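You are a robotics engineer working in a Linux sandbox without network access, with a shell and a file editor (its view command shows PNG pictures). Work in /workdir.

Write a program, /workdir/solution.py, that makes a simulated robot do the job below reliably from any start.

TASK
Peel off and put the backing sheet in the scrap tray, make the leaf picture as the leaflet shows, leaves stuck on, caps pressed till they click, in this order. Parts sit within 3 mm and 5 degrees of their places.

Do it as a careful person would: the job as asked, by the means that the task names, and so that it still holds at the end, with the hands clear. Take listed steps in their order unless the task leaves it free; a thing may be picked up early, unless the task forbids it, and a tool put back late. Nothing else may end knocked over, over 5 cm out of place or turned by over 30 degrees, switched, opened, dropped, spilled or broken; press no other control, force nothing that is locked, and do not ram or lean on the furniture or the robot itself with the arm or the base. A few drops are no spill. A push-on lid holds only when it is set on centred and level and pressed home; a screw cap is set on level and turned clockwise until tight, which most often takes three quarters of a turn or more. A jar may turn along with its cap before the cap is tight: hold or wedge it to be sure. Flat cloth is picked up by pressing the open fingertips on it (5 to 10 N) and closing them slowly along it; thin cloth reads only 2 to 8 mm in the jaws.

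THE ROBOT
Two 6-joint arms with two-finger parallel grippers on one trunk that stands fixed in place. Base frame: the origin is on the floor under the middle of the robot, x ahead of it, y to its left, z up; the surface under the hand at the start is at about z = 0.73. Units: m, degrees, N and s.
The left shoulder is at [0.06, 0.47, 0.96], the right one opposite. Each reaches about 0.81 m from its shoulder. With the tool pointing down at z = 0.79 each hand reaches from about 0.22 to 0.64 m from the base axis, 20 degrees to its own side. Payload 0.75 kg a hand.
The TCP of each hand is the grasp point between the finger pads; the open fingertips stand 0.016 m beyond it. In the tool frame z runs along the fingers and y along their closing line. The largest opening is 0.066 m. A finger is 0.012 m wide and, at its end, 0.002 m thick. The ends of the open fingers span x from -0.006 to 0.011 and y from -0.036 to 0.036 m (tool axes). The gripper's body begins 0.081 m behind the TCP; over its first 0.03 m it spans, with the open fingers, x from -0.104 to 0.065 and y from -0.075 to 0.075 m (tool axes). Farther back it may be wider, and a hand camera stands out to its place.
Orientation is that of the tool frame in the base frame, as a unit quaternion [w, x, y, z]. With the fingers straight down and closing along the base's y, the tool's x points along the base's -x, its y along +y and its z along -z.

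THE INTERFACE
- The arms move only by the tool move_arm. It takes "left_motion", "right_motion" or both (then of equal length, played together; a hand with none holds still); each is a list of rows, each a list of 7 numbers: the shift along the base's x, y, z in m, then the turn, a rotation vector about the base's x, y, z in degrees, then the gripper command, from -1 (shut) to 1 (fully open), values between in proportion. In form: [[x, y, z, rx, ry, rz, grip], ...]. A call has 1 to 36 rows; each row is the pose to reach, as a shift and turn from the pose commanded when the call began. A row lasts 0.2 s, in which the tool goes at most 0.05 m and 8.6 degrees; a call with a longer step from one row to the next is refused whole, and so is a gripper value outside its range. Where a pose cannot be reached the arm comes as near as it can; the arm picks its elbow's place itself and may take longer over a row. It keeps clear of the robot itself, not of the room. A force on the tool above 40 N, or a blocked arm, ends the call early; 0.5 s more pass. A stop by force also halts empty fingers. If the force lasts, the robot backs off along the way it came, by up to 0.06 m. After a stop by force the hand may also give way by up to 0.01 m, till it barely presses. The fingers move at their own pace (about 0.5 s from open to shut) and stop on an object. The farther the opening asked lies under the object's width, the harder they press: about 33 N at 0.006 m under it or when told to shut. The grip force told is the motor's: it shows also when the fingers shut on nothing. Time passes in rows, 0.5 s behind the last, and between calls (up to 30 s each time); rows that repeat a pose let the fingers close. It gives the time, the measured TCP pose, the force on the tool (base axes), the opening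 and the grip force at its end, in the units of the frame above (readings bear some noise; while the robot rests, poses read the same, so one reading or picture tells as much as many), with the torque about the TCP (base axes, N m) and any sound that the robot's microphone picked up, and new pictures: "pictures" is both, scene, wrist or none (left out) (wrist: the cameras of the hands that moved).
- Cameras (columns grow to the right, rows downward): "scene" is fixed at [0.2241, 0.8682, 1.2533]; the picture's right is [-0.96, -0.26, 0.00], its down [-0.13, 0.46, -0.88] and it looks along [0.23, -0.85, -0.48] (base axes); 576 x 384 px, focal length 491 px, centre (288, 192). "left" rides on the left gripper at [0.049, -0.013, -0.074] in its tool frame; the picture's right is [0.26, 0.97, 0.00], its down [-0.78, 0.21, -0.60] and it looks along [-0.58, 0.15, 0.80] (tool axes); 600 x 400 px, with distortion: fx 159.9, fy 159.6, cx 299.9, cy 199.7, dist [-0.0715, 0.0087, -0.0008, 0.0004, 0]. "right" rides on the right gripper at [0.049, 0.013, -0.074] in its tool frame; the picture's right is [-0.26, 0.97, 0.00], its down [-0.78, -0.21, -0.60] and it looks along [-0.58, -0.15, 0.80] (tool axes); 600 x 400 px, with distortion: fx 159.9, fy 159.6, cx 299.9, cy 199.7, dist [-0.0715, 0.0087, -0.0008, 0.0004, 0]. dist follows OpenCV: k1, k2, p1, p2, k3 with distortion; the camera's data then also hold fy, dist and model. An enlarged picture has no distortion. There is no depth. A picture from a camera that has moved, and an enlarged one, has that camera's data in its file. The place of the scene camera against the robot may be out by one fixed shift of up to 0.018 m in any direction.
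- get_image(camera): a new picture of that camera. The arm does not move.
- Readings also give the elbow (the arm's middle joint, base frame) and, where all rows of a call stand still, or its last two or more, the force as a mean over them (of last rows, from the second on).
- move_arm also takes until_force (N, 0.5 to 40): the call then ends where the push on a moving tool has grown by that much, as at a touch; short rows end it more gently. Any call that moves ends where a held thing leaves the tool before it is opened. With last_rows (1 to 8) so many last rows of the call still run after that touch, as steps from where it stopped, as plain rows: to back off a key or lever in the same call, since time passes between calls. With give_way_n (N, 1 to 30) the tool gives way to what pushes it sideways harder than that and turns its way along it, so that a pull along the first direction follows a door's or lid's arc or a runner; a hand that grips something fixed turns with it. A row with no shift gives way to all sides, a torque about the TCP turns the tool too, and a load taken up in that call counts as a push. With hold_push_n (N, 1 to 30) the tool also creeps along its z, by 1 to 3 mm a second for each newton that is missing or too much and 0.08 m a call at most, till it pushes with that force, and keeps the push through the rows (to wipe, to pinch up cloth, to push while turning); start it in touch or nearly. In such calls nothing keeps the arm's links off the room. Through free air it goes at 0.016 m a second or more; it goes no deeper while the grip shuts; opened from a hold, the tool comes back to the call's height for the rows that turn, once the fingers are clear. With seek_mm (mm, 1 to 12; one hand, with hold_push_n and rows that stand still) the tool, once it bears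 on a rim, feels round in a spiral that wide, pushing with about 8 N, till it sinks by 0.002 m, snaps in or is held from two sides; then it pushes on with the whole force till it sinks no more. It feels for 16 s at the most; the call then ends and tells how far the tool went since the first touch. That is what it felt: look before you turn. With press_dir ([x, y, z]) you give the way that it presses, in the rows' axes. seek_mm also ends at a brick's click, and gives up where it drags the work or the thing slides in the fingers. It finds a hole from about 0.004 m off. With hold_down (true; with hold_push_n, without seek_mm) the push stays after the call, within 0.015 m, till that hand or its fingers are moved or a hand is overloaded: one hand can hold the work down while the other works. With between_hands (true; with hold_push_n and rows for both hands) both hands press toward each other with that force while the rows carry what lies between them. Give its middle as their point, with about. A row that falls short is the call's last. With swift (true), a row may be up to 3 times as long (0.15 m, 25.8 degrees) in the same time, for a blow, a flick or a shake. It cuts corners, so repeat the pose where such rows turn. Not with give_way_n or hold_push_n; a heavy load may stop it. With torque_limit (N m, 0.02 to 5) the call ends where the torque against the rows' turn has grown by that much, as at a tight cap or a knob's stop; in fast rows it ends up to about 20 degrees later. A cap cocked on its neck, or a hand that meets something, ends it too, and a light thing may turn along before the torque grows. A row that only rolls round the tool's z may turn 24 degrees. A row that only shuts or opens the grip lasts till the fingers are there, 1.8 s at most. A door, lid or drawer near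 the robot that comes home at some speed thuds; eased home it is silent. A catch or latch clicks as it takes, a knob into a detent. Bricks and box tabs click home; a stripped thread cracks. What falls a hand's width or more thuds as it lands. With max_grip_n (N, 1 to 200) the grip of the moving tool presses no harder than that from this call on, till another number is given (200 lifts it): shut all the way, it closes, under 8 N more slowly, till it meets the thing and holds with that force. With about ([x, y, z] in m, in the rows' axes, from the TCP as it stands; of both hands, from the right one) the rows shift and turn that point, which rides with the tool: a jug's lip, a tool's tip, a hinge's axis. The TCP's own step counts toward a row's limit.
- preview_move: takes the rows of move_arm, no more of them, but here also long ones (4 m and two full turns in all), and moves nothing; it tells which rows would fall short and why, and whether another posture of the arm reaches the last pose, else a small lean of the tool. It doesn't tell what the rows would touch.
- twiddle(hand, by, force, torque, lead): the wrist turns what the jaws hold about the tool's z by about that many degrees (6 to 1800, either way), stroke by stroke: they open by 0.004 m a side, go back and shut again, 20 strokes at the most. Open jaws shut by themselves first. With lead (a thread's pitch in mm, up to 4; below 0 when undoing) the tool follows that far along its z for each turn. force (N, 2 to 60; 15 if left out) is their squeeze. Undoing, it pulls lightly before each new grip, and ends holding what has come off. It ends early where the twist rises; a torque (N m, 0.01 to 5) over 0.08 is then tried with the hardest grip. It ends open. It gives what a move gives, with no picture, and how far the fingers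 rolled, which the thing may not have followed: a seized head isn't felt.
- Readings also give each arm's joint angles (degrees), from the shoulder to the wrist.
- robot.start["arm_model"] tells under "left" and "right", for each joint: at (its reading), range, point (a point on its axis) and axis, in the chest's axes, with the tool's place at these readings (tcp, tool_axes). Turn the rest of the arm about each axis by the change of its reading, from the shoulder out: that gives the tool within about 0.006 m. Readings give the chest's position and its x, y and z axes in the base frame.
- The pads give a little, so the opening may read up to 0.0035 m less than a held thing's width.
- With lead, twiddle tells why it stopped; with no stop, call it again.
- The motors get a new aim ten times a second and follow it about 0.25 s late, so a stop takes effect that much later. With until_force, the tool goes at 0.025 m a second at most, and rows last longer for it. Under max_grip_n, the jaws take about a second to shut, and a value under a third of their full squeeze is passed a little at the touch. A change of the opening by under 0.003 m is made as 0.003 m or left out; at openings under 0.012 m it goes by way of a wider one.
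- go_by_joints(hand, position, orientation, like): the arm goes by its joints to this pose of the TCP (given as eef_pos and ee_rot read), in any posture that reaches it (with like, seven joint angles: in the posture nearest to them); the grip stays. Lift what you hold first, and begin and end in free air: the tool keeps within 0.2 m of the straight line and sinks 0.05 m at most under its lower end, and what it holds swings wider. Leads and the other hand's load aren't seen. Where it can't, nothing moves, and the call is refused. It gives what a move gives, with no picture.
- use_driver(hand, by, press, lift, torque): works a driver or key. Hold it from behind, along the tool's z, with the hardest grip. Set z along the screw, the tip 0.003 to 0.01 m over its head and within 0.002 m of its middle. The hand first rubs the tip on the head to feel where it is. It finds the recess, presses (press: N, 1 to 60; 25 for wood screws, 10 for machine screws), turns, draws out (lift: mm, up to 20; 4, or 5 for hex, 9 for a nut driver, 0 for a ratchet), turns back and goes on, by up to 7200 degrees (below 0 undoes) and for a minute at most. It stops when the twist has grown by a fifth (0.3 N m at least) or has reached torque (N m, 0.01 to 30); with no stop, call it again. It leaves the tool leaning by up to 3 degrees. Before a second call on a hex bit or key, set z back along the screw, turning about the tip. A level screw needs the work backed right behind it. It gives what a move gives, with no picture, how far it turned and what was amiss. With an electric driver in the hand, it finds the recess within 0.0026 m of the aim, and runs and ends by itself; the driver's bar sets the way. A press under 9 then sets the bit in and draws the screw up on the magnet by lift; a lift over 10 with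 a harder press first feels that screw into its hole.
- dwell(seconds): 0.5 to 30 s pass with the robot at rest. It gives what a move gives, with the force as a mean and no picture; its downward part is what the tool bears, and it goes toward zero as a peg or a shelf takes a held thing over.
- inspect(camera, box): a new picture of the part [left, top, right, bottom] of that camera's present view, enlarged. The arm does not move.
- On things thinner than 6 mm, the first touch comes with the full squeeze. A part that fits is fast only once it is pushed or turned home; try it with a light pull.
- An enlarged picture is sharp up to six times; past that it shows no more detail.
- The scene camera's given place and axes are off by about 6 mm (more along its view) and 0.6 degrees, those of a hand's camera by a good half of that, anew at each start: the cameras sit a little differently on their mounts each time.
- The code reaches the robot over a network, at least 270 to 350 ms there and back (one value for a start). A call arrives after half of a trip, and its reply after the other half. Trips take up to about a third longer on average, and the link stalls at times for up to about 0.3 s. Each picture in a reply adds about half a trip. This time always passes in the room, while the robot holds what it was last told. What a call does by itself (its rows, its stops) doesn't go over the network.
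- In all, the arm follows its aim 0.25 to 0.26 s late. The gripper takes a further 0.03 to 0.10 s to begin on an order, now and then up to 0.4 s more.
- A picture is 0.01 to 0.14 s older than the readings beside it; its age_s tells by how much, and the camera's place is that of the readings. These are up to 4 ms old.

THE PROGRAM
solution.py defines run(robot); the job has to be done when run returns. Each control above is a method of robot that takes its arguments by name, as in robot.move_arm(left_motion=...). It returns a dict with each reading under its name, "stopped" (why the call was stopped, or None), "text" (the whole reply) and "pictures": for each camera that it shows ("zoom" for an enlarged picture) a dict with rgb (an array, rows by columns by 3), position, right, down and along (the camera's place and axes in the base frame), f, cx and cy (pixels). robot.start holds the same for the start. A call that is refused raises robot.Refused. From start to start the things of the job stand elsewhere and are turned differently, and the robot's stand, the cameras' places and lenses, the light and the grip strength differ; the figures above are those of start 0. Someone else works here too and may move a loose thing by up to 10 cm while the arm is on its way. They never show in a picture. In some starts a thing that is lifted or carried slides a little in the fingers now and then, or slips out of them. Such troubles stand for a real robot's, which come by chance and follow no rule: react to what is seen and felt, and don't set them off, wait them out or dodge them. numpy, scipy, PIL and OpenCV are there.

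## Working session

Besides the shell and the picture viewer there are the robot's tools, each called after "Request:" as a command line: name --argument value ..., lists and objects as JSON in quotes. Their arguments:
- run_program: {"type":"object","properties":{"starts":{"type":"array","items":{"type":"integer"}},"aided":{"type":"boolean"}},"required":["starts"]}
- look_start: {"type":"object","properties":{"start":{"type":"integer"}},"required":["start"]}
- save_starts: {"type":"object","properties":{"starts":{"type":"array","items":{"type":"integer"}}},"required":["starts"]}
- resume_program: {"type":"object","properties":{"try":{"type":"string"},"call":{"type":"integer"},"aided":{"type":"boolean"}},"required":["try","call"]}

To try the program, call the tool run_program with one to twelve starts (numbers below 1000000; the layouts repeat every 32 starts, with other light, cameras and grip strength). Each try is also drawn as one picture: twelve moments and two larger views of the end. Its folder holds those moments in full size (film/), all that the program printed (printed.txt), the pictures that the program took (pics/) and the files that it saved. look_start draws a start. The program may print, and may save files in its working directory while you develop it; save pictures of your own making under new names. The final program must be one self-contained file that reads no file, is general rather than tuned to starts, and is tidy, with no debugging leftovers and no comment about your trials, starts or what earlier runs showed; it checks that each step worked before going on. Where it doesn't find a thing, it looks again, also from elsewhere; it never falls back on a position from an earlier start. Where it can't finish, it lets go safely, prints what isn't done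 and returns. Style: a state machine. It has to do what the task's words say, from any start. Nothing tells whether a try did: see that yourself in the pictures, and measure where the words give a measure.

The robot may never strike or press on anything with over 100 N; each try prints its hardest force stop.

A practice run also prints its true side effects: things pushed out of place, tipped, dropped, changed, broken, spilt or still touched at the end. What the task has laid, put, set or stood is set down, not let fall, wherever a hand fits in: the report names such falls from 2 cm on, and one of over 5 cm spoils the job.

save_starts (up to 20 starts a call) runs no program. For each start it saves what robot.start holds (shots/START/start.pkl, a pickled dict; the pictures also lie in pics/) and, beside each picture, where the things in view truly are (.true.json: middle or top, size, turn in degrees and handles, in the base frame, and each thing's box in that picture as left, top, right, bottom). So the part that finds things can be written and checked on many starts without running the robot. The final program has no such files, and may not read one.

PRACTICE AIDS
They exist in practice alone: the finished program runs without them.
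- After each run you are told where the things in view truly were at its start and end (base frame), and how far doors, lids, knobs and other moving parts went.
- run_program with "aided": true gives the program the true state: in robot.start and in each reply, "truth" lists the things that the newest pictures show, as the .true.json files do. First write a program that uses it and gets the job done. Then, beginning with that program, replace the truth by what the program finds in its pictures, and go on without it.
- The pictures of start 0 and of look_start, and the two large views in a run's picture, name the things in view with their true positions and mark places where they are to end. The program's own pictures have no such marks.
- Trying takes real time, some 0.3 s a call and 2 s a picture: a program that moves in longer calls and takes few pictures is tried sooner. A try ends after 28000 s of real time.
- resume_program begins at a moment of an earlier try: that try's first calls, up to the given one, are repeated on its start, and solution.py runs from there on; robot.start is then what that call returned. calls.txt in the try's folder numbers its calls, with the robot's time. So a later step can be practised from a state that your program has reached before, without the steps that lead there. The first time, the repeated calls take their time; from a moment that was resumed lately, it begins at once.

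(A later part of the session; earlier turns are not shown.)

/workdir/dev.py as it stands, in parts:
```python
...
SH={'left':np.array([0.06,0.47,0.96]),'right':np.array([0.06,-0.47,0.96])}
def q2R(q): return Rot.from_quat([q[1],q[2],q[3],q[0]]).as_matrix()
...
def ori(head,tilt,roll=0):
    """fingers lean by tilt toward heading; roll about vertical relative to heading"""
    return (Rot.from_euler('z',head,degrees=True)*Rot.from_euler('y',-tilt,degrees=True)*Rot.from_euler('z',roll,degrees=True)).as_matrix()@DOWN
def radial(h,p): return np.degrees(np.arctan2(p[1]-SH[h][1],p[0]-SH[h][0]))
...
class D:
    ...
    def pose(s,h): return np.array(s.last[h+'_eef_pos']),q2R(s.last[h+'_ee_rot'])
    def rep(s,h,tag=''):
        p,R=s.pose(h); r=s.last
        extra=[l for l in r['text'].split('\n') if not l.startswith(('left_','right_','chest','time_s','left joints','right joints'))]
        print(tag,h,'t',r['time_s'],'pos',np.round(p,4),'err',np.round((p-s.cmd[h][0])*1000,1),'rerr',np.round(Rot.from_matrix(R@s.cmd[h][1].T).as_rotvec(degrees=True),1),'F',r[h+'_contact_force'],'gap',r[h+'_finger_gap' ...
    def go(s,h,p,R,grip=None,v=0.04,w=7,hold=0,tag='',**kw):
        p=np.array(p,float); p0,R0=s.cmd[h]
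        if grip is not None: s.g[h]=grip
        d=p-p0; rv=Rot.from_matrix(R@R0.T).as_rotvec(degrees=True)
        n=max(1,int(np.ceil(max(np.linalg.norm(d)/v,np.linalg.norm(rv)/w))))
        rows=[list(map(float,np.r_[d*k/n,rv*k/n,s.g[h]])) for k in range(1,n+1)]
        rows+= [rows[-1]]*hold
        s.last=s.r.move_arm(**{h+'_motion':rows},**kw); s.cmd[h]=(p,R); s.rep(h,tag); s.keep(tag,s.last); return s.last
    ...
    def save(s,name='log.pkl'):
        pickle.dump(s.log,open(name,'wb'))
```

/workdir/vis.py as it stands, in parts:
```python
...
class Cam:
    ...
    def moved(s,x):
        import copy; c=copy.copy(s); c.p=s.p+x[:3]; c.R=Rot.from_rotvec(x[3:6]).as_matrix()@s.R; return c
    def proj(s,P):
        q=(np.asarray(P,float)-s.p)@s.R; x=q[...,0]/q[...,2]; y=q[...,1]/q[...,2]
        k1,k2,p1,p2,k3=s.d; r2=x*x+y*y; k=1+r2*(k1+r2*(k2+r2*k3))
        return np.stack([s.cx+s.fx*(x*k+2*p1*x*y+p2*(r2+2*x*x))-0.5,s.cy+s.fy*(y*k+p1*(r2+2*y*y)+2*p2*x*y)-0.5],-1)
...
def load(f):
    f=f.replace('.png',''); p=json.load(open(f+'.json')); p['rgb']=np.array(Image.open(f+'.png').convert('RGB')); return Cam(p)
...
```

View /tmp/m.png

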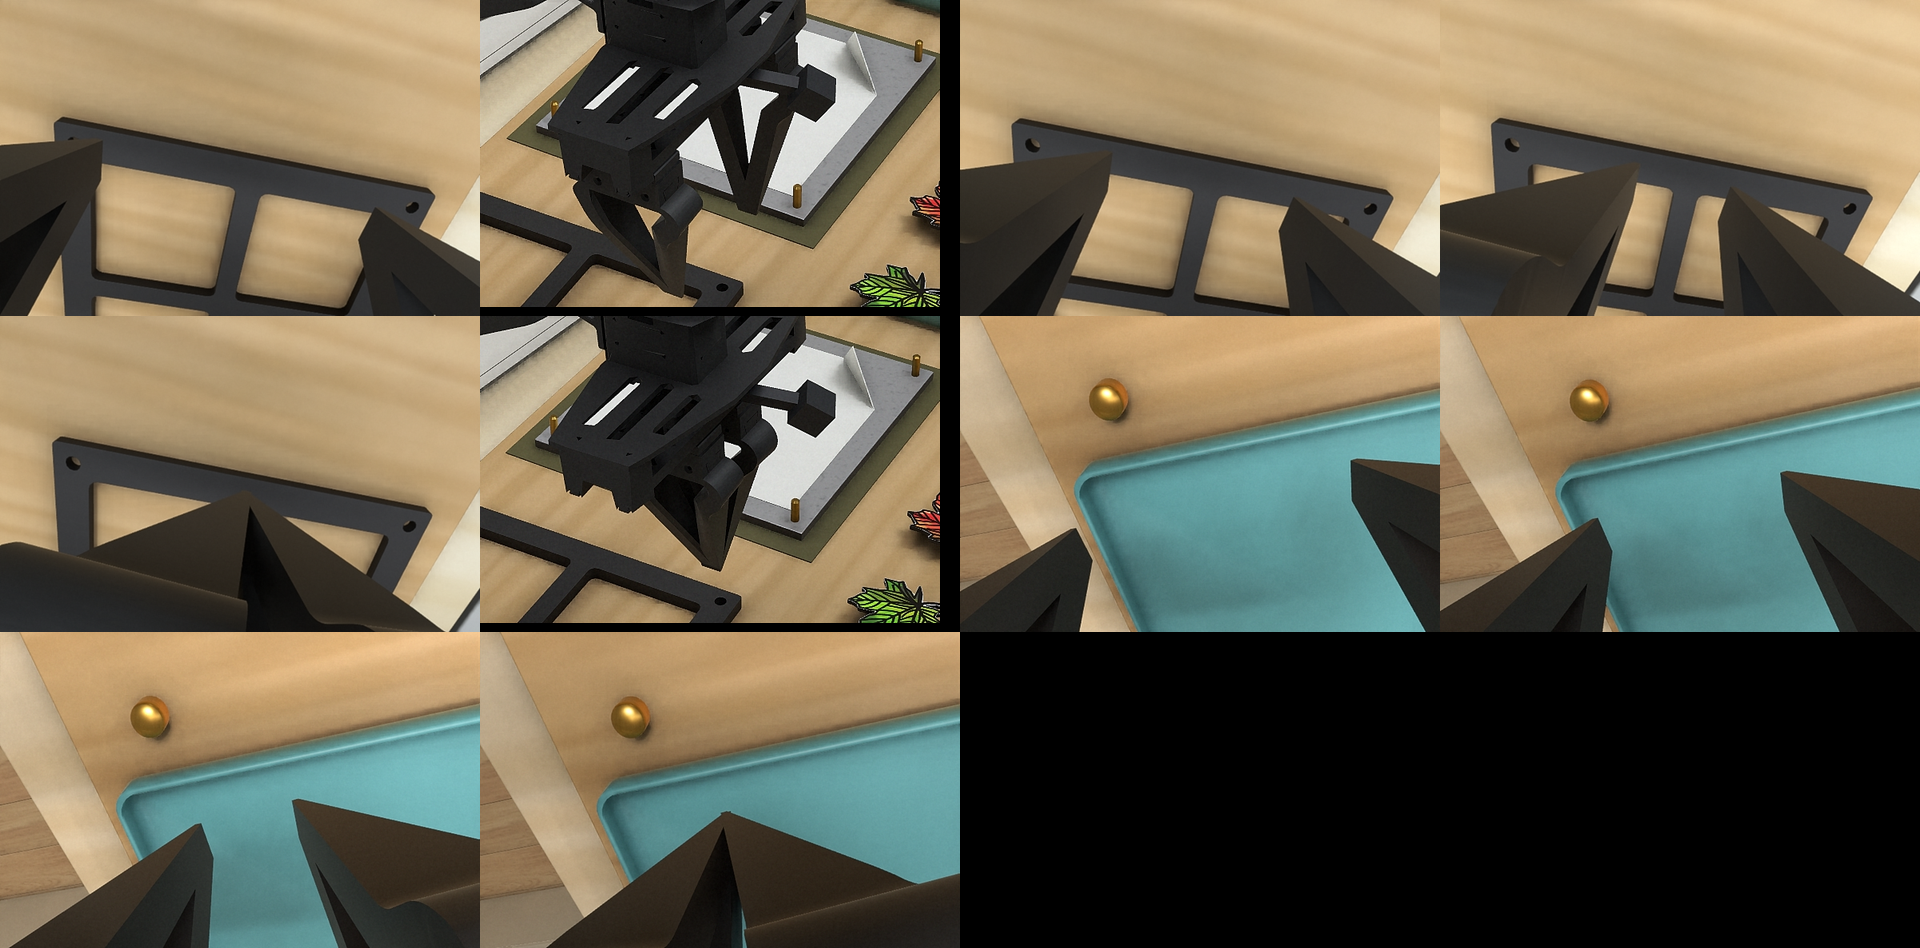

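```bash
cd /workdir; cat > trk.py <<'E'
from vis import *
def square(c,half,z,step=0.004,margin=0.003):
    t=np.arange(-half+margin,half-margin+1e-9,step); P=[];N=[]
    for n in ((1,0),(0,1),(-1,0),(0,-1)):
        n=np.array(n,float); a=np.array([-n[1],n[0]])
        P.append(np.c_[c[0]+n[0]*half+a[0]*t,c[1]+n[1]*half+a[1]*t,np.full_like(t,z)]); N.append(np.tile(np.r_[n,0],(len(t),1)))
    P=np.vstack(P);N=np.vstack(N); return P,np.cross([0,0,1.],N),N
def profiles(cam,P,T,N,Wt,R):
    uv=cam.proj(P); t=cam.proj(P+T*1e-4)-uv; t/=np.linalg.norm(t,axis=1)[:,None]
    n=np.c_[t[:,1],-t[:,0]]; n*=np.sign(((cam.proj(P+N*1e-4)-uv)*n).sum(1))[:,None]
    s=np.arange(-R-3,R+3.01,0.5); L=np.log(cam.rgb.astype(np.float32)+12)
    pr=0
    for o in (-1.2,0,1.2):
        g=(uv+o*t)[:,None]+s[None,:,None]*n[:,None]; g=g.astype(np.float32)
        pr=pr+cv2.remap(L,g[...,0],g[...,1],cv2.INTER_LINEAR,borderMode=cv2.BORDER_REPLICATE)/3
    pr=(pr*Wt[:,None]).sum(-1)
    from scipy.ndimage import gaussian_filter1d
    gr=gaussian_filter1d(pr,1.8,axis=1,order=1)*2*3
    return uv,n,s[6:-6],gr[:,6:-6]
def fit(cam,P,T,N,Wt,sig,mask=None,seed=0,Rs=(24,8,3),center=None):
    x=np.zeros(6); rng=np.random.default_rng(seed); H,W=cam.rgb.shape[:2]
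    cen=cam.p if center is None else center
    def mv(x):
        c=cam.moved(x); c.p=cen+Rot.from_rotvec(x[3:]).apply(cam.p-cen)+x[:3]; return c
    for it,R in enumerate(Rs):
        c=mv(x); uv=c.proj(P); q=(P-c.p)@c.R
        ok=(q[:,2]>0.02)&(np.hypot(q[:,0],q[:,1])<2.3*q[:,2])&(uv[:,0]>3)&(uv[:,0]<W-4)&(uv[:,1]>3)&(uv[:,1]<H-4)
        if mask is not None: ok[ok]&=~mask[uv[ok,1].astype(int),uv[ok,0].astype(int)]
        p=P[ok]; uv,n,s,gr=profiles(c,p,T[ok],N[ok],Wt[ok],R)
        J=np.stack([((mv(x+1e-5*e).proj(p)-uv)*n).sum(1)/1e-5 for e in np.eye(6)],1)
        resp=np.clip(gr/0.4,0,1)
        pk=(gr[:,1:-1]>=gr[:,:-2])&(gr[:,1:-1]>gr[:,2:])&(gr[:,1:-1]>0.1)
        den=gr[:,:-2]-2*gr[:,1:-1]+gr[:,2:]; pos=s[1:-1]+0.25*(gr[:,:-2]-gr[:,2:])/np.where(abs(den)<1e-9,1,den)
        st=np.where(pk,resp[:,1:-1],0); o=np.argsort(-st,1)[:,:4]; pos=np.take_along_axis(pos,o,1); st=np.take_along_axis(st,o,1)
        def refine(dx,scales):
            for sc in scales:
                e=pos-(J@dx)[:,None]; w=st/(1+(e/sc)**2)**2; k=w.argmax(1); i=np.arange(len(k)); ww=w[i,k]/max(sc,0.7)**2/3
                A=(J*ww[:,None]).T@J+np.diag(1/sig**2); dx=np.linalg.solve(A,(J*ww[:,None]).T@pos[i,k]-x/sig**2)
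            return w[i,k].sum(),dx,A,e[i,k],w[i,k]
        st0=[np.zeros(6)]+([rng.normal(size=6)*sig*0.8 for _ in range(30)] if it==0 else [])
        best=max((refine(d,[R/3,R/4,R/6,R/8,max(R/12,0.7),max(R/16,0.7)] if R>3 else [1,0.7,0.7,0.7]) for d in st0),key=lambda b:b[0])
        x=x+best[1]
    return mv(x),x,best[0],ok.sum(),np.sqrt((best[3]**2*best[4]).sum()/best[4].sum()),np.linalg.inv(best[2])
def panel_model(c,mat=0.104,zm=0.7395):
    a=square(c,mat,zm); b=square(c,0.092,0.746)
    return [np.vstack(z) for z in zip(a,b)]+[np.vstack([np.tile([1.,0,0],(len(a[0]),1)),np.tile([0,0,-1.],(len(b[0]),1))])]
def draw(cam,P,col=(255,0,255),img=None):
    im=cam.rgb.copy() if img is None else img
    for u in cam.proj(P):
        if abs(u).max()<2000: cv2.circle(im,(int(u[0]*8+.5),int(u[1]*8+.5)),6,col,-1,cv2.LINE_AA,3)
    return im
E
python3 - <<'E'
from trk import *
import dev
masks={}
for h in ('left','right'):
    a=np.array([pickle.load(open(f'shots/{s}/start.pkl','rb'))['pictures'][h]['rgb'].max(-1) for s in range(32)])
    m=(np.percentile(a,40,axis=0)<70); m[:140]=0
    masks[h]=cv2.dilate(m.astype(np.uint8),np.ones((7,7)))>0
pickle.dump(masks,open('masks.pkl','wb'))
ims=[];D=[]
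for s in (1,6,7):
  for tag,r,last in pickle.load(open(f'runs/006_start{s}/log.pkl','rb')):
    h=tag[:-1]
    if h not in masks: continue
    c=Cam(r['pictures'][h]); M=panel_model([0.51,0.022]); tcp=np.array(r[h+'_eef_pos'])
    c2,x,sc,n,rms,C=fit(c,*M,np.array([.008]*3+[.06]*3),masks[h],center=tcp)
    Rt=dev.q2R(r[h+'_ee_rot'])
    print(s,tag,'dp',np.round(x[:3]*1e3,1),'dr',np.round(np.degrees(x[3:]),1),'tool',np.round(x[:3]@Rt*1e3,1),np.round(np.degrees(x[3:]@Rt),1),int(sc),n,round(rms,2))
    D.append((s,h,r,c,c2))
    if s==1: ims.append(draw(c2,M[0]))
Image.fromarray(np.vstack([np.hstack(ims[k:k+4]) for k in (0,4,8,12)])).resize((1800,1200)).save('/tmp/m.png')
E
```

```text
1 left0 dp [ 1.5  3.5 -4.5] dr [ 0.1  0.6 -1.4] tool [1.9 3.6 4.2] [0.6 0.5 1.3] 216 286 0.25
1 left1 dp [ 3.7  3.6 -3.4] dr [ 0.8  0.9 -1. ] tool [1.2 5.1 3.2] [0.4 1.2 0.9] 202 298 0.29
1 left2 dp [ 5.   5.1 -3.9] dr [ 1.   0.7 -1.2] tool [-4.   6.1  3.6] [-0.6  1.   1.2] 186 239 0.22
1 left3 dp [ 0.6  2.9 -4.9] dr [-0.  -0.3 -1.1] tool [ 4.3 -0.2  3.8] [ 0.1 -0.3  1.1] 188 282 0.29
1 left4 dp [ 5.2  3.9 -3.3] dr [ 0.6  0.7 -2.2] tool [0.4 6.4 3.5] [1.1 0.9 1.9] 142 231 0.3
1 left5 dp [0.9 4.  2.9] dr [ 1.2  1.4 -0.3] tool [-0.4  3.6 -3.6] [0.3 1.8 0.2] 87 203 0.35
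1 left6 dp [ 2.6  2.6 -8. ] dr [-1.4 -0.4 -1.4] tool [0.3 3.8 7.9] [ 0.8 -1.2  1.4] 172 254 0.22
1 left7 dp [ 3.5  3.3 -6.7] dr [-0.   1.  -1.5] tool [1.2 4.8 6.6] [1.  0.8 1.3] 262 330 0.23
1 right0 dp [ 0.4  3.4 -6.3] dr [-3.  -4.2  0.8] tool [-1.6  2.1  6.6] [ 4.8 -1.  -1.6] 194 284 0.29
1 right1 dp [-3.2  5.3 -6.2] dr [-2.  -4.   0.9] tool [1.3 6.  6.3] [ 3.5 -1.5 -2.5] 175 305 0.35
1 right2 dp [ 1.1  5.6 -5.5] dr [-2.1 -2.5  1.7] tool [1.  3.7 7. ] [ 1.2 -1.8 -2.9] 189 251 0.25
1 right3 dp [-0.8 10.  -4.9] dr [-1.8 -3.8  0.9] tool [-7.8  3.5  7.2] [ 3.4  0.9 -2.4] 176 311 0.36
1 right4 dp [-1.1  9.7 -3.1] dr [-2.2 -2.5  1.5] tool [-3.3  8.   5.6] [ 2.1 -0.4 -2.9] 131 236 0.31
1 right5 dp [ 9.8 11.7 -4.4] dr [-1.5  2.5  2.7] tool [-8.8  2.2 13.1] [-2.1  2.9 -1.8] 102 188 0.25
1 right6 dp [ 3.7  5.5 -7.2] dr [-2.6 -4.   1.1] tool [-5.9  1.6  7.7] [ 4.5 -1.2 -1.4] 151 257 0.27
1 right7 dp [ 2.3  4.6 -7.6] dr [-2.7 -3.9  0.6] tool [-2.9  1.8  8.5] [ 4.3 -1.1 -1.6] 223 312 0.28
6 left0 dp [-1.9 -4.1 -4.9] dr [-1.3 -0.5  1.1] tool [-0.6 -4.2  5.1] [ 0.5 -1.3 -1.2] 211 288 0.27
6 left1 dp [-1.5 -4.3 -2.6] dr [-1.3 -0.4  1.3] tool [-0.6 -4.2  3.2] [ 0.1 -1.2 -1.5] 210 301 0.28
6 left2 dp [-1.  -4.9 -2.1] dr [-1.7 -0.1  1. ] tool [ 2.  -4.1  3. ] [ 1.3 -0.4 -1.4] 206 258 0.21
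6 left3 dp [-2.7 -3.3 -4.2] dr [-1.7 -1.4  1.3] tool [-1.6 -4.1  4. ] [-1.6 -1.5 -1.2] 196 272 0.27
6 left4 dp [-0.  -3.4 -2.4] dr [-1.6 -0.   0.7] tool [-0.8 -2.6  3.2] [ 0.7 -1.1 -1.2] 148 227 0.3
6 left5 dp [ 8.1 -3.  -1.4] dr [-1.3  2.3  1.5] tool [-5.4  3.2  6.2] [ 1.   0.8 -2.8] 85 198 0.38
6 left6 dp [-3.  -4.9 -6.7] dr [-0.5 -2.1  1.1] tool [-0.5 -5.6  6.9] [-1.1 -1.9 -1. ] 145 249 0.29
6 left7 dp [-1.2 -3.7 -4.6] dr [-1.5 -0.6  1.2] tool [-0.4 -3.5  4.9] [ 0.5 -1.5 -1.3] 274 329 0.2
6 right0 dp [ 0.1 -2.5  1.3] dr [-2.4 -0.  -2.4] tool [ 1.4 -1.9 -1.6] [2.1 1.5 2.1] 224 286 0.22
6 right1 dp [-3.7 -2.  -2.9] dr [-0.9 -0.4 -2.2] tool [4.9 1.1 1. ] [1.7 0.3 1.6] 211 312 0.28
6 right2 dp [-2.2 -0.9 -0.5] dr [-1.4  0.6 -2.1] tool [ 2.1 -1.  -0.5] [ 2.  -0.   1.6] 219 258 0.19
6 right3 dp [-1.2 -1.5 -1.1] dr [-0.9  0.1 -2.1] tool [1.9 1.2 0.3] [0.6 1.4 1.7] 215 312 0.27
6 right4 dp [-1.9 -1.  -0.7] dr [-1.1  0.9 -1.6] tool [ 2.1  0.5 -0.4] [1.  1.4 1.3] 133 238 0.31
6 right5 dp [ 4.6  0.8 -4.8] dr [-0.   2.3 -1.1] tool [ 0.  -2.5  6.2] [-0.5  1.7  1.8] 90 186 0.31
6 right6 dp [-0.6 -1.6 -0.5] dr [-1.7 -1.1 -2.6] tool [ 1.5 -0.8  0.4] [2.2 0.2 2.5] 161 252 0.25
6 right7 dp [ 0.1 -2.4 -0.3] dr [-1.9 -0.  -2.4] tool [ 1.5 -1.9 -0.1] [2.  1.2 2. ] 267 314 0.19
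7 left0 dp [  0.6   0.7 -10. ] dr [ 0.2 -1.1 -0.6] tool [1.6 1.1 9.8] [-0.9 -0.7  0.8] 206 283 0.27
7 left1 dp [ 1.8 -0.5 -6.9] dr [ 0.7 -0.7 -0.3] tool [1.3 1.  6.9] [-0.7 -0.   0.6] 192 294 0.3
7 left2 dp [ 0.9 -0.3 -7.4] dr [ 0.6 -0.3 -0.5] tool [1.3 2.  7.1] [-0.4 -0.1  0.7] 178 239 0.25
7 left3 dp [ 0.6 -0.7 -7.9] dr [-0.  -2.  -0.6] tool [ 1.8 -1.5  7.6] [-1.7 -0.5  1.1] 178 272 0.3
7 left4 dp [ 3.4  0.6 -7.1] dr [ 0.2 -0.4 -0.9] tool [1.6 2.8 7.2] [ 0.  -0.2  1. ] 132 220 0.33
7 left5 dp [ 6.5 -1.  -1.7] dr [ 0.4  2.9 -0.3] tool [-3.2  3.6  4.8] [ 1.4  2.4 -0.8] 79 202 0.37
7 left6 dp [ -0.5   1.4 -11.7] dr [-0.9 -1.8 -0.5] tool [ 2.1  0.9 11.6] [-0.5 -1.9  0.6] 169 254 0.22
7 left7 dp [ 1.5  0.9 -8.8] dr [ 0.  -0.8 -0.6] tool [1.5 1.9 8.7] [-0.4 -0.5  0.7] 249 325 0.25
7 right0 dp [-2.6 -1.7  2.8] dr [ 1.8  0.9 -2.9] tool [ 2.6  0.6 -3.2] [-1.5 -0.6  3.1] 231 306 0.24
7 right1 dp [-3.  -5.7  2.7] dr [ 2.6  0.9 -3. ] tool [ 4.4 -2.1 -4.9] [-1.1 -1.1  3.7] 189 316 0.34
7 right2 dp [-2.1 -4.1  3.9] dr [ 2.1  1.7 -2.9] tool [ 0.5 -2.7 -5.4] [-0.9  0.7  3.8] 220 271 0.21
7 right3 dp [-2.5 -4.8  2.5] dr [ 2.3  0.6 -2.9] tool [ 3.9  1.  -4.3] [ 0.2 -1.4  3.5] 204 316 0.31
7 right4 dp [-0.8 -6.7  3.4] dr [ 2.4  1.3 -2.7] tool [ 2.7 -4.5 -5.5] [-1.  -0.6  3.6] 124 234 0.34
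7 right5 dp [ 9.  -9.  -0.3] dr [ 2.8  2.8 -2.7] tool [ -0.5 -12.7   0.6] [-1.4  0.2  4.6] 92 188 0.32
7 right6 dp [-2.6 -0.8  2.2] dr [ 1.8  0.5 -3.2] tool [ 2.3  1.1 -2.4] [-1.5 -0.8  3.3] 175 261 0.24
7 right7 dp [-2.2 -3.2  3.1] dr [ 2.3  1.3 -2.6] tool [ 2.9 -0.9 -3.9] [-1.9 -0.7  3.1] 250 323 0.24
```

View /tmp/m.png

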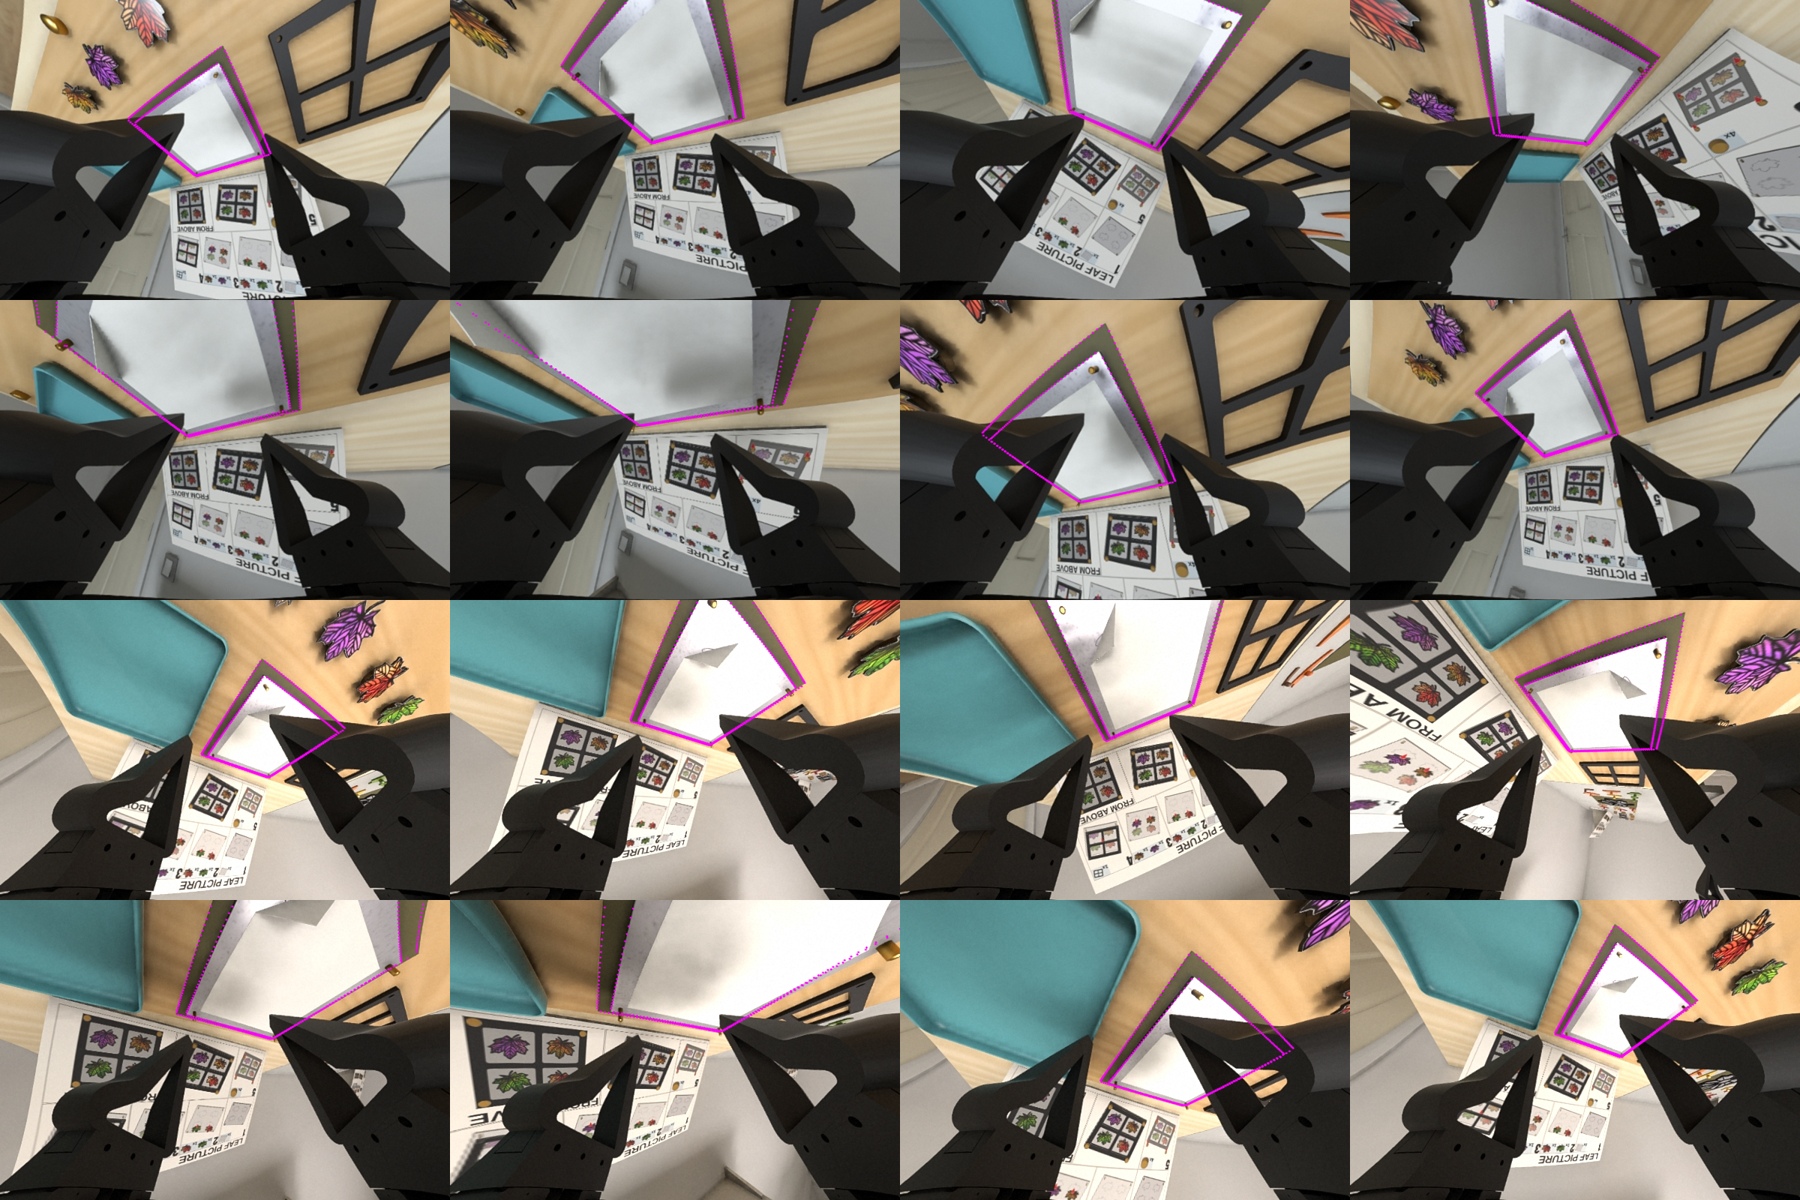

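```bash
cd /workdir; cat >> dev.py <<'E'
UP=np.hypot(0.06,0.3); UA=np.arctan2(0.06,0.3); HL=0.1998
def ik(h,p,R):
    w=np.asarray(p)-HL*R[:,2]-SH[h]; psi=np.arctan2(w[1],w[0]); r=np.hypot(w[0],w[1]); d=min(np.linalg.norm(w),UP+0.3-1e-7)
    g=np.arctan2(r,w[2]); a=np.arccos((UP**2+d*d-0.09)/(2*UP*d)); b=np.arccos((0.09+d*d-UP**2)/(0.6*d))
    q2=g-a-UA; phi=g+b
    e=Rot.from_matrix(Rot.from_euler('ZY',[psi,phi]).as_matrix().T@R).as_euler('ZYZ')
    return np.array([psi,q2,phi-q2,*e])
def fk(h,q):
    A=Rot.from_euler('ZY',[q[0],q[1]]); B=Rot.from_euler('ZY',[q[0],q[1]+q[2]]); R=(B*Rot.from_euler('ZYZ',q[3:])).as_matrix()
    return SH[h]+A.apply([0.06,0,0.3])+B.apply([0,0,0.3])+HL*R[:,2],R
E
sed -i "s/        print(tag,h,'t'/        print(file=open('out.txt','a'),*(tag,h,'t'/; s/r\['stopped'\] or '',extra or '')/r['stopped'] or '',extra or ''))/" dev.py
cat > exp.py <<'E'
def run(robot):
    d=D(robot); out=[]
    h='left'
    for p,t in (([0.47,0.08,0.84],15),([0.58,0.06,0.84],38)):
        R=ori(radial(h,p),t); d.go(h,p,R,hold=2); q0=ik(h,p,R)
        for j in range(6):
            seq=[0.4,0.8,1.2,1.6,1.2,0.8,0.4,0,-0.4,-0.8,-1.2,-1.6,-0.8,0] if t==15 else [0.8,1.6,0.8,0,-0.8,-1.6,-0.8,0]
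            for s in seq:
                q=q0.copy(); q[j]+=np.radians(s*(1 if j<3 else 1.5)); d.go(h,*fk(h,q),hold=1)
                out.append((t,j,q,ik(h,*d.pose(h)),d.last[h+'_contact_force'],d.last[h+'_joint angles']))
        for k in range(4):
            d.last=robot.dwell(seconds=3); out.append((t,9,q,ik(h,*d.pose(h)),d.last[h+'_contact_force'],d.last[h+'_joint angles']))
    pickle.dump(out,open('steps.pkl','wb'))
E
cat dev.py exp.py > solution.py
```

```text
(no output)
```

Request:
run_program --starts '[1]'

```text
start 1: the program ran to its end; ended at 203 s after 142 calls; force stops 0; side effects: none; picture: runs/007_start1/film.png
truly, at the start (base frame, m): backing sheet middle [0.51, 0.022, 0.761], turned -90.0 degrees; scrap tray top [0.51, -0.223, 0.743], turned -90.0 degrees; inked leaf middle [0.34, 0.067, 0.75], turned -102.0 degrees; inked leaf middle [0.34, 0.157, 0.75], turned -75.0 degrees; inked leaf middle [0.34, -0.113, 0.75], turned -82.0 degrees; inked leaf middle [0.34, -0.023, 0.75], turned -110.0 degrees; window frame middle [0.51, 0.272, 0.743], turned -88.0 degrees; corner cap middle [0.296, 0.395, 0.736], turned 39.0 degrees; corner cap middle [0.282, 0.346, 0.745], turned 40.0 degrees; corner cap middle [0.282, -0.037, 0.745], turned -29.0 degrees; corner cap middle [0.386, -0.296, 0.745], turned 148.0 degrees; picture work board middle [0.45, 0.022, 0.738], turned -90.0 degrees; foil panel middle [0.51, 0.022, 0.751], turned -90.0 degrees; scrap tray middle [0.51, -0.223, 0.749], turned -90.0 degrees
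truly, at the end (base frame, m): backing sheet middle [0.51, 0.022, 0.761], turned -90.0 degrees; scrap tray top [0.51, -0.223, 0.743], turned -90.0 degrees; inked leaf middle [0.34, 0.067, 0.75], turned -102.0 degrees; inked leaf middle [0.34, 0.157, 0.75], turned -75.0 degrees; inked leaf middle [0.34, -0.113, 0.75], turned -82.0 degrees; inked leaf middle [0.34, -0.023, 0.75], turned -110.0 degrees; window frame middle [0.51, 0.272, 0.743], turned -88.0 degrees; corner cap middle [0.296, 0.395, 0.736], turned 39.0 degrees; corner cap middle [0.282, 0.346, 0.745], turned 40.0 degrees; corner cap middle [0.282, -0.037, 0.745], turned -29.0 degrees; corner cap middle [0.386, -0.296, 0.745], turned 148.0 degrees; foil panel middle [0.51, 0.022, 0.751], turned -90.0 degrees; picture work board middle [0.45, 0.022, 0.738], turned -90.0 degrees; leaf picture leaflet middle [0.759, -0.03, 0.863], turned -96.0 degrees; scrap tray middle [0.51, -0.223, 0.749], turned -90.0 degrees; leaf pane middle [0.551, 0.497, 0.739], turned 144.0 degrees
```

```bash
cd /workdir; python3 - <<'E'
import pickle,numpy as np
np.set_printoptions(precision=2,suppress=True,linewidth=200)
o=pickle.load(open('runs/007_start1/steps.pkl','rb'))
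for t in (15,38):
  for j in (0,1,2,3,4,5):
    r=[x for x in o if x[0]==t and x[1]==j]; q0=r[-1][2]
    print(t,j,'cmd',np.degrees([x[2][j]-q0[j] for x in r])); print('     got',np.degrees([x[3][j]-q0[j] for x in r]))
  for x in o:
    if x[0]==t and x[1]==9: print(np.degrees(x[3]-x[2]),x[4],x[5],np.degrees(x[3]))
E
```

```text
15 0 cmd [ 0.4  0.8  1.2  1.6  1.2  0.8  0.4  0.  -0.4 -0.8 -1.2 -1.6 -0.8  0. ]
     got [ 0.52  1.12  1.27  1.66  1.64  1.1   0.66  0.47 -0.02 -0.38 -0.72 -1.22 -0.58  0.21]
15 1 cmd [ 0.4  0.8  1.2  1.6  1.2  0.8  0.4  0.  -0.4 -0.8 -1.2 -1.6 -0.8  0. ]
     got [ 0.06  0.07  0.51  1.02  1.05  1.02  1.09  1.02  0.94  0.37  0.13 -0.09 -0.17 -0.15]
15 2 cmd [ 0.4  0.8  1.2  1.6  1.2  0.8  0.4  0.  -0.4 -0.8 -1.2 -1.6 -0.8  0. ]
     got [ 0.82  1.37  1.7   1.75  1.66  1.69  1.67  1.06  0.52  0.24 -0.08 -0.57 -0.21  0.11]
15 3 cmd [ 0.6  1.2  1.8  2.4  1.8  1.2  0.6  0.  -0.6 -1.2 -1.8 -2.4 -1.2  0. ]
     got [-1.11 -0.29  0.61  1.06  0.77 -0.04 -0.04 -0.95 -1.82 -2.09 -2.82 -3.25 -2.88 -1.13]
15 4 cmd [ 0.6  1.2  1.8  2.4  1.8  1.2  0.6  0.  -0.6 -1.2 -1.8 -2.4 -1.2  0. ]
     got [ 0.95  0.68  1.52  2.21  2.25  1.75  0.49  0.51 -0.17 -0.53 -1.35 -1.88 -1.49 -0.31]
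15 5 cmd [ 0.6  1.2  1.8  2.4  1.8  1.2  0.6  0.  -0.6 -1.2 -1.8 -2.4 -1.2  0. ]
     got [ 0.92  1.92  2.35  3.07  2.91  2.92  1.46  1.32  0.5  -0.27 -0.27 -1.45 -0.4   1.14]
[ 0.27  0.07  0.55 -1.22  0.18  1.11] [0.0, -1.2, 1.1] [43.3, 40.1, 0.0, 73.7, 1.3, 52.1, -1.3] [-43.3   40.    73.9   -1.22  51.9    1.11]
[ 0.27  0.09  0.5  -1.22  0.22  1.11] [-0.6, 0.2, -0.2] [43.3, 40.1, 0.0, 73.7, 1.3, 52.0, -1.3] [-43.3   40.02  73.84  -1.22  51.94   1.11]
[ 0.28  0.11  0.47 -1.22  0.23  1.12] [1.0, 0.1, 0.3] [43.3, 40.1, 0.0, 73.7, 1.3, 52.0, -1.3] [-43.29  40.04  73.82  -1.22  51.95   1.12]
[ 0.29  0.12  0.45 -1.23  0.24  1.13] [0.7, 0.4, 0.4] [43.2, 40.1, 0.0, 73.7, 1.3, 52.0, -1.3] [-43.28  40.05  73.79  -1.23  51.96   1.13]
38 0 cmd [ 0.8  1.6  0.8  0.  -0.8 -1.6 -0.8  0. ]
     got [ 1.    1.87  1.1   0.45 -0.44 -1.36 -0.54  0.12]
38 1 cmd [ 0.8  1.6  0.8  0.  -0.8 -1.6 -0.8  0. ]
     got [0.37 1.15 1.2  1.18 0.85 0.05 0.03 0.04]
38 2 cmd [ 0.8  1.6  0.8  0.  -0.8 -1.6 -0.8  0. ]
     got [ 1.31  1.92  1.93  1.27  0.34 -0.61 -0.66  0.17]
38 3 cmd [ 1.2  2.4  1.2  0.  -1.2 -2.4 -1.2  0. ]
     got [-0.68  0.86 -0.97 -2.27 -3.2  -4.16 -3.42 -2.44]
38 4 cmd [ 1.2  2.4  1.2  0.  -1.2 -2.4 -1.2  0. ]
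     got [ 1.2   1.87  1.34  0.1  -1.11 -2.38 -1.81 -0.53]
38 5 cmd [ 1.2  2.4  1.2  0.  -1.2 -2.4 -1.2  0. ]
     got [ 3.49  4.9   3.43  2.26  0.71 -0.24  0.05  2.02]
[ 0.3   0.29  0.66 -1.97  0.03  2.01] [-1.8, 1.7, 1.1] [38.0, 48.5, 0.0, 65.5, 1.8, 29.0, -1.9] [-37.96  48.41  65.73  -1.97  28.84   2.01]
[ 0.29  0.3   0.64 -1.96  0.04  1.99] [-2.0, 1.0, 0.5] [38.0, 48.5, 0.0, 65.5, 1.8, 29.0, -1.9] [-37.96  48.42  65.71  -1.96  28.85   1.99]
[ 0.28  0.31  0.61 -1.95  0.06  1.97] [-2.6, 1.2, 0.5] [38.0, 48.6, 0.0, 65.5, 1.9, 29.0, -1.9] [-37.97  48.43  65.68  -1.95  28.86   1.97]
[ 0.28  0.32  0.62 -1.95  0.04  1.97] [-1.6, 0.1, 0.0] [38.0, 48.6, 0.0, 65.5, 1.9, 29.0, -1.9] [-37.97  48.44  65.68  -1.95  28.85   1.97]
```

```bash
cd /workdir; cat > exp.py <<'E'
def run(robot):
    d=D(robot); out=[]
    h='left'; p=np.array([0.47,0.08,0.84]); R=ori(radial(h,p),15); d.go(h,p,R,hold=2); q0=ik(h,p,R)
    def rec(t): out.append((t,ik(h,*d.cmd[h]),ik(h,*d.pose(h)),d.cmd[h][0],d.pose(h)[0],d.last[h+'_contact_force']))
    for k in range(6):
        d.go(h,p+[0,0,0.02],R); d.go(h,p,R,hold=1); rec('rep')
    for k in range(6):
        d.go(h,p+[0,0,0.02],R); d.go(h,p,R,v=0.003,hold=1); rec('repslow')
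    for k in range(1,15):
        d.go(h,p-[0,0,0.0007*k],R); rec('down')
    p=d.cmd[h][0]; q0=ik(h,p,R)
    for k in range(1,17):
        q=q0.copy(); q[0]+=np.radians(0.06*k); d.go(h,*fk(h,q)); rec('waist')
    q0=q
    for k in range(1,17):
        q=q0.copy(); q[4]+=np.radians(0.15*k); d.go(h,*fk(h,q)); rec('wrist')
    for k in range(4):
        d.go(h,*d.cmd[h],hold=2); rec('still')
    pickle.dump(out,open('steps.pkl','wb'))
E
cat dev.py exp.py > solution.py
```

```text
(no output)
```

Request:
run_program --starts '[1]'

```text
start 1: the program ran to its end; ended at 93 s after 75 calls; force stops 0; side effects: none; picture: runs/008_start1/film.png
truly, at the start (base frame, m): backing sheet middle [0.51, 0.022, 0.761], turned -90.0 degrees; scrap tray top [0.51, -0.223, 0.743], turned -90.0 degrees; inked leaf middle [0.34, 0.067, 0.75], turned -102.0 degrees; inked leaf middle [0.34, 0.157, 0.75], turned -75.0 degrees; inked leaf middle [0.34, -0.113, 0.75], turned -82.0 degrees; inked leaf middle [0.34, -0.023, 0.75], turned -110.0 degrees; window frame middle [0.51, 0.272, 0.743], turned -88.0 degrees; corner cap middle [0.296, 0.395, 0.736], turned 39.0 degrees; corner cap middle [0.282, 0.346, 0.745], turned 40.0 degrees; corner cap middle [0.282, -0.037, 0.745], turned -29.0 degrees; corner cap middle [0.386, -0.296, 0.745], turned 148.0 degrees; picture work board middle [0.45, 0.022, 0.738], turned -90.0 degrees; foil panel middle [0.51, 0.022, 0.751], turned -90.0 degrees; scrap tray middle [0.51, -0.223, 0.749], turned -90.0 degrees
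truly, at the end (base frame, m): backing sheet middle [0.51, 0.022, 0.761], turned -90.0 degrees; scrap tray top [0.51, -0.223, 0.743], turned -90.0 degrees; inked leaf middle [0.34, 0.067, 0.75], turned -102.0 degrees; inked leaf middle [0.34, 0.157, 0.75], turned -75.0 degrees; inked leaf middle [0.34, -0.113, 0.75], turned -82.0 degrees; inked leaf middle [0.34, -0.023, 0.75], turned -110.0 degrees; window frame middle [0.51, 0.272, 0.743], turned -88.0 degrees; corner cap middle [0.296, 0.395, 0.736], turned 39.0 degrees; corner cap middle [0.282, 0.346, 0.745], turned 40.0 degrees; corner cap middle [0.282, -0.037, 0.745], turned -29.0 degrees; corner cap middle [0.386, -0.296, 0.745], turned 148.0 degrees; foil panel middle [0.51, 0.022, 0.751], turned -90.0 degrees; picture work board middle [0.45, 0.022, 0.738], turned -90.0 degrees; leaf picture leaflet middle [0.759, -0.03, 0.863], turned -96.0 degrees; scrap tray middle [0.51, -0.223, 0.749], turned -90.0 degrees; leaf pane middle [0.446, 0.508, 0.739], turned 0.0 degrees
```

```bash
cd /workdir; python3 - <<'E'
import pickle,numpy as np
np.set_printoptions(precision=2,suppress=True,linewidth=200)
o=pickle.load(open('runs/008_start1/steps.pkl','rb'))
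q0=o[0][1];p0=o[0][3]
for x in o: print(x[0],np.degrees(x[1]-q0)[[0,1,2,4]],np.degrees(x[2]-q0),np.round((x[4]-p0)*1e3,1))
E
```

```text
rep [0. 0. 0. 0.] [ 0.3  -0.3  -0.16 -0.97  0.36  1.19] [0.4 0.  3.6]
rep [0. 0. 0. 0.] [ 0.29 -0.47  0.22 -0.97  0.15  1.18] [-0.4  0.6  3.3]
rep [0. 0. 0. 0.] [ 0.26 -0.11 -0.24 -0.93  0.49  1.13] [-0.1  0.1  2. ]
rep [0. 0. 0. 0.] [ 0.29 -0.11 -0.35 -1.    0.47  1.05] [ 0.5 -0.3  2.7]
rep [0. 0. 0. 0.] [ 0.25 -0.08  0.27 -0.89  0.23  1.06] [-1.5  1.4 -0.9]
rep [0. 0. 0. 0.] [ 0.28 -0.3   0.26 -1.02  0.05  1.21] [-0.7  0.6  1.5]
repslow [0. 0. 0. 0.] [ 0.3  -0.35  0.26 -1.03  0.09  1.23] [-0.6  0.8  1.9]
repslow [0. 0. 0. 0.] [ 0.26 -0.35  0.16 -0.91 -0.02  1.13] [0.  0.1 2.6]
repslow [0. 0. 0. 0.] [ 0.29 -0.37  0.39 -1.03 -0.01  1.22] [-0.9  0.9  1.5]
repslow [0. 0. 0. 0.] [ 0.26 -0.41  0.3  -0.93  0.26  1.13] [-1.2  1.1  2.1]
repslow [0. 0. 0. 0.] [ 0.3  -0.48  0.49 -1.03 -0.    1.23] [-1.1  1.2  2. ]
repslow [0. 0. 0. 0.] [ 0.25 -0.51  0.13 -0.96  0.27  1.14] [-0.5  0.3  4. ]
down [ 0.    0.06  0.04 -0.09] [ 0.28 -0.47  0.46 -0.97 -0.1   1.18] [-0.8  0.9  2.1]
down [ 0.    0.12  0.07 -0.19] [ 0.3  -0.42  0.43 -1.03 -0.01  1.24] [-0.9  1.1  1.7]
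down [ 0.    0.18  0.11 -0.28] [ 0.27 -0.4   0.48 -0.97 -0.18  1.18] [-0.8  0.8  1.4]
down [ 0.    0.24  0.14 -0.38] [ 0.27 -0.37  0.49 -0.97 -0.22  1.18] [-0.8  0.8  1.1]
down [ 0.    0.3   0.18 -0.47] [ 0.3  -0.32  0.62 -0.98 -0.4   1.21] [-0.8  1.1  0. ]
down [ 0.    0.36  0.21 -0.57] [ 0.23 -0.11  0.51 -0.85 -0.35  0.93] [-1.   0.9 -1.5]
down [ 0.    0.42  0.24 -0.66] [ 0.23 -0.11  0.57 -0.85 -0.41  0.93] [-1.1  1.  -1.8]
down [ 0.    0.48  0.28 -0.75] [ 0.26 -0.04  0.73 -0.94 -0.53  1.11] [-1.5  1.5 -3.3]
down [ 0.    0.54  0.31 -0.85] [ 0.27  0.11  0.69 -0.92 -0.64  1.01] [-1.2  1.4 -4.4]
down [ 0.    0.6   0.34 -0.94] [ 0.27  0.11  0.76 -0.92 -0.72  1.01] [-1.3  1.5 -4.8]
down [ 0.    0.66  0.38 -1.03] [ 0.28  0.06  0.89 -1.08 -0.83  1.21] [-1.7  1.4 -4.9]
down [ 0.    0.72  0.41 -1.13] [ 0.28  0.16  0.89 -1.01 -1.04  1.07] [-1.2  1.2 -5.7]
down [ 0.    0.78  0.44 -1.22] [ 0.29  0.27  0.97 -1.09 -1.12  1.23] [-1.6  1.4 -7.2]
down [ 0.    0.84  0.47 -1.31] [ 0.3   0.32  0.9  -1.09 -1.1   1.24] [-1.4  1.3 -7.3]
waist [ 0.06  0.84  0.47 -1.31] [ 0.28  0.34  1.05 -1.02 -1.37  1.08] [-1.3  1.3 -8. ]
waist [ 0.12  0.84  0.47 -1.31] [ 0.28  0.31  1.16 -1.02 -1.46  1.08] [-1.5  1.5 -8.3]
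waist [ 0.18  0.84  0.47 -1.31] [ 0.27  0.32  1.15 -1.04 -1.46  1.23] [-1.6  1.3 -8.3]
waist [ 0.24  0.84  0.47 -1.31] [ 0.41  0.39  1.16 -1.2  -1.58  1.31] [-0.8  1.9 -9. ]
waist [ 0.3   0.84  0.47 -1.31] [ 0.51  0.35  1.23 -1.22 -1.62  1.31] [-0.3  2.7 -9. ]
waist [ 0.36  0.84  0.47 -1.31] [ 0.55  0.34  1.3  -1.22 -1.68  1.25] [-0.1  3.1 -9.2]
waist [ 0.42  0.84  0.47 -1.31] [ 0.55  0.34  1.36 -1.22 -1.74  1.25] [-0.2  3.2 -9.5]
waist [ 0.48  0.84  0.47 -1.31] [ 0.65  0.42  1.27 -1.29 -1.61  1.34] [ 0.2  3.8 -9.9]
waist [ 0.54  0.84  0.47 -1.31] [ 0.65  0.46  1.24 -0.86 -1.13  0.84] [ -0.1   5.7 -10.5]
waist [ 0.6   0.84  0.47 -1.31] [ 0.66  0.47  1.21 -0.86 -1.12  0.85] [  0.    5.7 -10.5]
waist [ 0.66  0.84  0.47 -1.31] [ 0.66  0.5   1.16 -0.86 -1.1   0.85] [  0.1   5.6 -10.5]
waist [ 0.72  0.84  0.47 -1.31] [ 0.66  0.51  1.13 -0.86 -1.08  0.86] [  0.2   5.6 -10.5]
waist [ 0.78  0.84  0.47 -1.31] [ 0.67  0.54  1.11 -0.86 -1.08  0.87] [  0.3   5.6 -10.6]
waist [ 0.84  0.84  0.47 -1.31] [ 0.74  0.56  1.08 -0.88 -1.08  0.95] [  0.8   6.  -10.7]
waist [ 0.9   0.84  0.47 -1.31] [ 0.86  0.52  1.26 -0.94 -1.11  0.84] [  0.9   7.3 -11.3]
waist [ 0.96  0.84  0.47 -1.31] [ 0.93  0.65  1.11 -0.93 -1.08  0.76] [  1.7   7.5 -11.7]
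wrist [ 0.96  0.84  0.47 -1.16] [ 1.04  0.7   1.   -1.14 -0.96  0.87] [  2.1   7.8 -11.7]
wrist [ 0.96  0.84  0.47 -1.01] [ 1.08  0.73  1.01 -1.15 -1.    0.92] [  2.4   8.1 -12. ]
wrist [ 0.96  0.84  0.47 -0.86] [ 1.08  0.77  0.96 -1.15 -0.99  0.92] [  2.5   8.  -12.1]
wrist [ 0.96  0.84  0.47 -0.71] [ 1.08  0.76  1.02 -1.15 -1.04  0.92] [  2.4   8.1 -12.3]
wrist [ 0.96  0.84  0.47 -0.56] [ 1.05  0.83  0.94 -1.06 -0.26  0.94] [  0.6   9.6 -13.2]
wrist [ 0.96  0.84  0.47 -0.41] [ 1.05  0.79  0.99 -1.06 -0.27  0.94] [  0.5   9.7 -13.1]
wrist [ 0.96  0.84  0.47 -0.26] [ 1.05  0.82  0.94 -1.06 -0.25  0.94] [  0.6   9.6 -13.1]
wrist [ 0.96  0.84  0.47 -0.11] [ 1.06  0.81  0.97 -1.06 -0.27  0.95] [  0.6   9.7 -13.2]
wrist [0.96 0.84 0.47 0.04] [ 1.07  0.8   1.31 -1.17 -0.38  1.02] [ -0.6  10.6 -14.8]
wrist [0.96 0.84 0.47 0.19] [ 1.1   0.77  1.37 -1.19 -0.42  1.18] [ -0.6  10.9 -14.9]
wrist [0.96 0.84 0.47 0.34] [ 1.12  0.81  1.3  -1.25 -0.27  1.22] [ -0.7  11.  -15. ]
wrist [0.96 0.84 0.47 0.49] [ 1.06  0.86  1.15 -1.09  0.85  1.02] [ -3.1  13.  -15.5]
wrist [0.96 0.84 0.47 0.64] [ 1.09  0.78  1.28 -1.18  0.65  1.1 ] [ -3.   12.9 -15.3]
wrist [0.96 0.84 0.47 0.79] [ 1.09  0.81  1.2  -1.18  0.7   1.11] [ -2.8  12.8 -15.2]
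wrist [0.96 0.84 0.47 0.94] [ 1.09  0.83  1.17 -1.18  0.71  1.1 ] [ -2.8  12.7 -15.2]
wrist [0.96 0.84 0.47 1.09] [ 1.09  0.82  1.19 -1.09  0.85  1.06] [ -3.   13.3 -15.3]
still [0.96 0.84 0.47 1.09] [ 1.05  0.85  1.12 -0.95  0.93  0.93] [ -3.   13.2 -15.3]
still [0.96 0.84 0.47 1.09] [ 1.05  0.87  1.09 -0.95  0.94  0.94] [ -2.9  13.2 -15.3]
still [0.96 0.84 0.47 1.09] [ 1.05  0.87  1.09 -0.95  0.94  0.94] [ -2.9  13.2 -15.3]
still [0.96 0.84 0.47 1.09] [ 1.05  0.86  1.08 -0.95  0.96  0.94] [ -2.9  13.2 -15.2]
```

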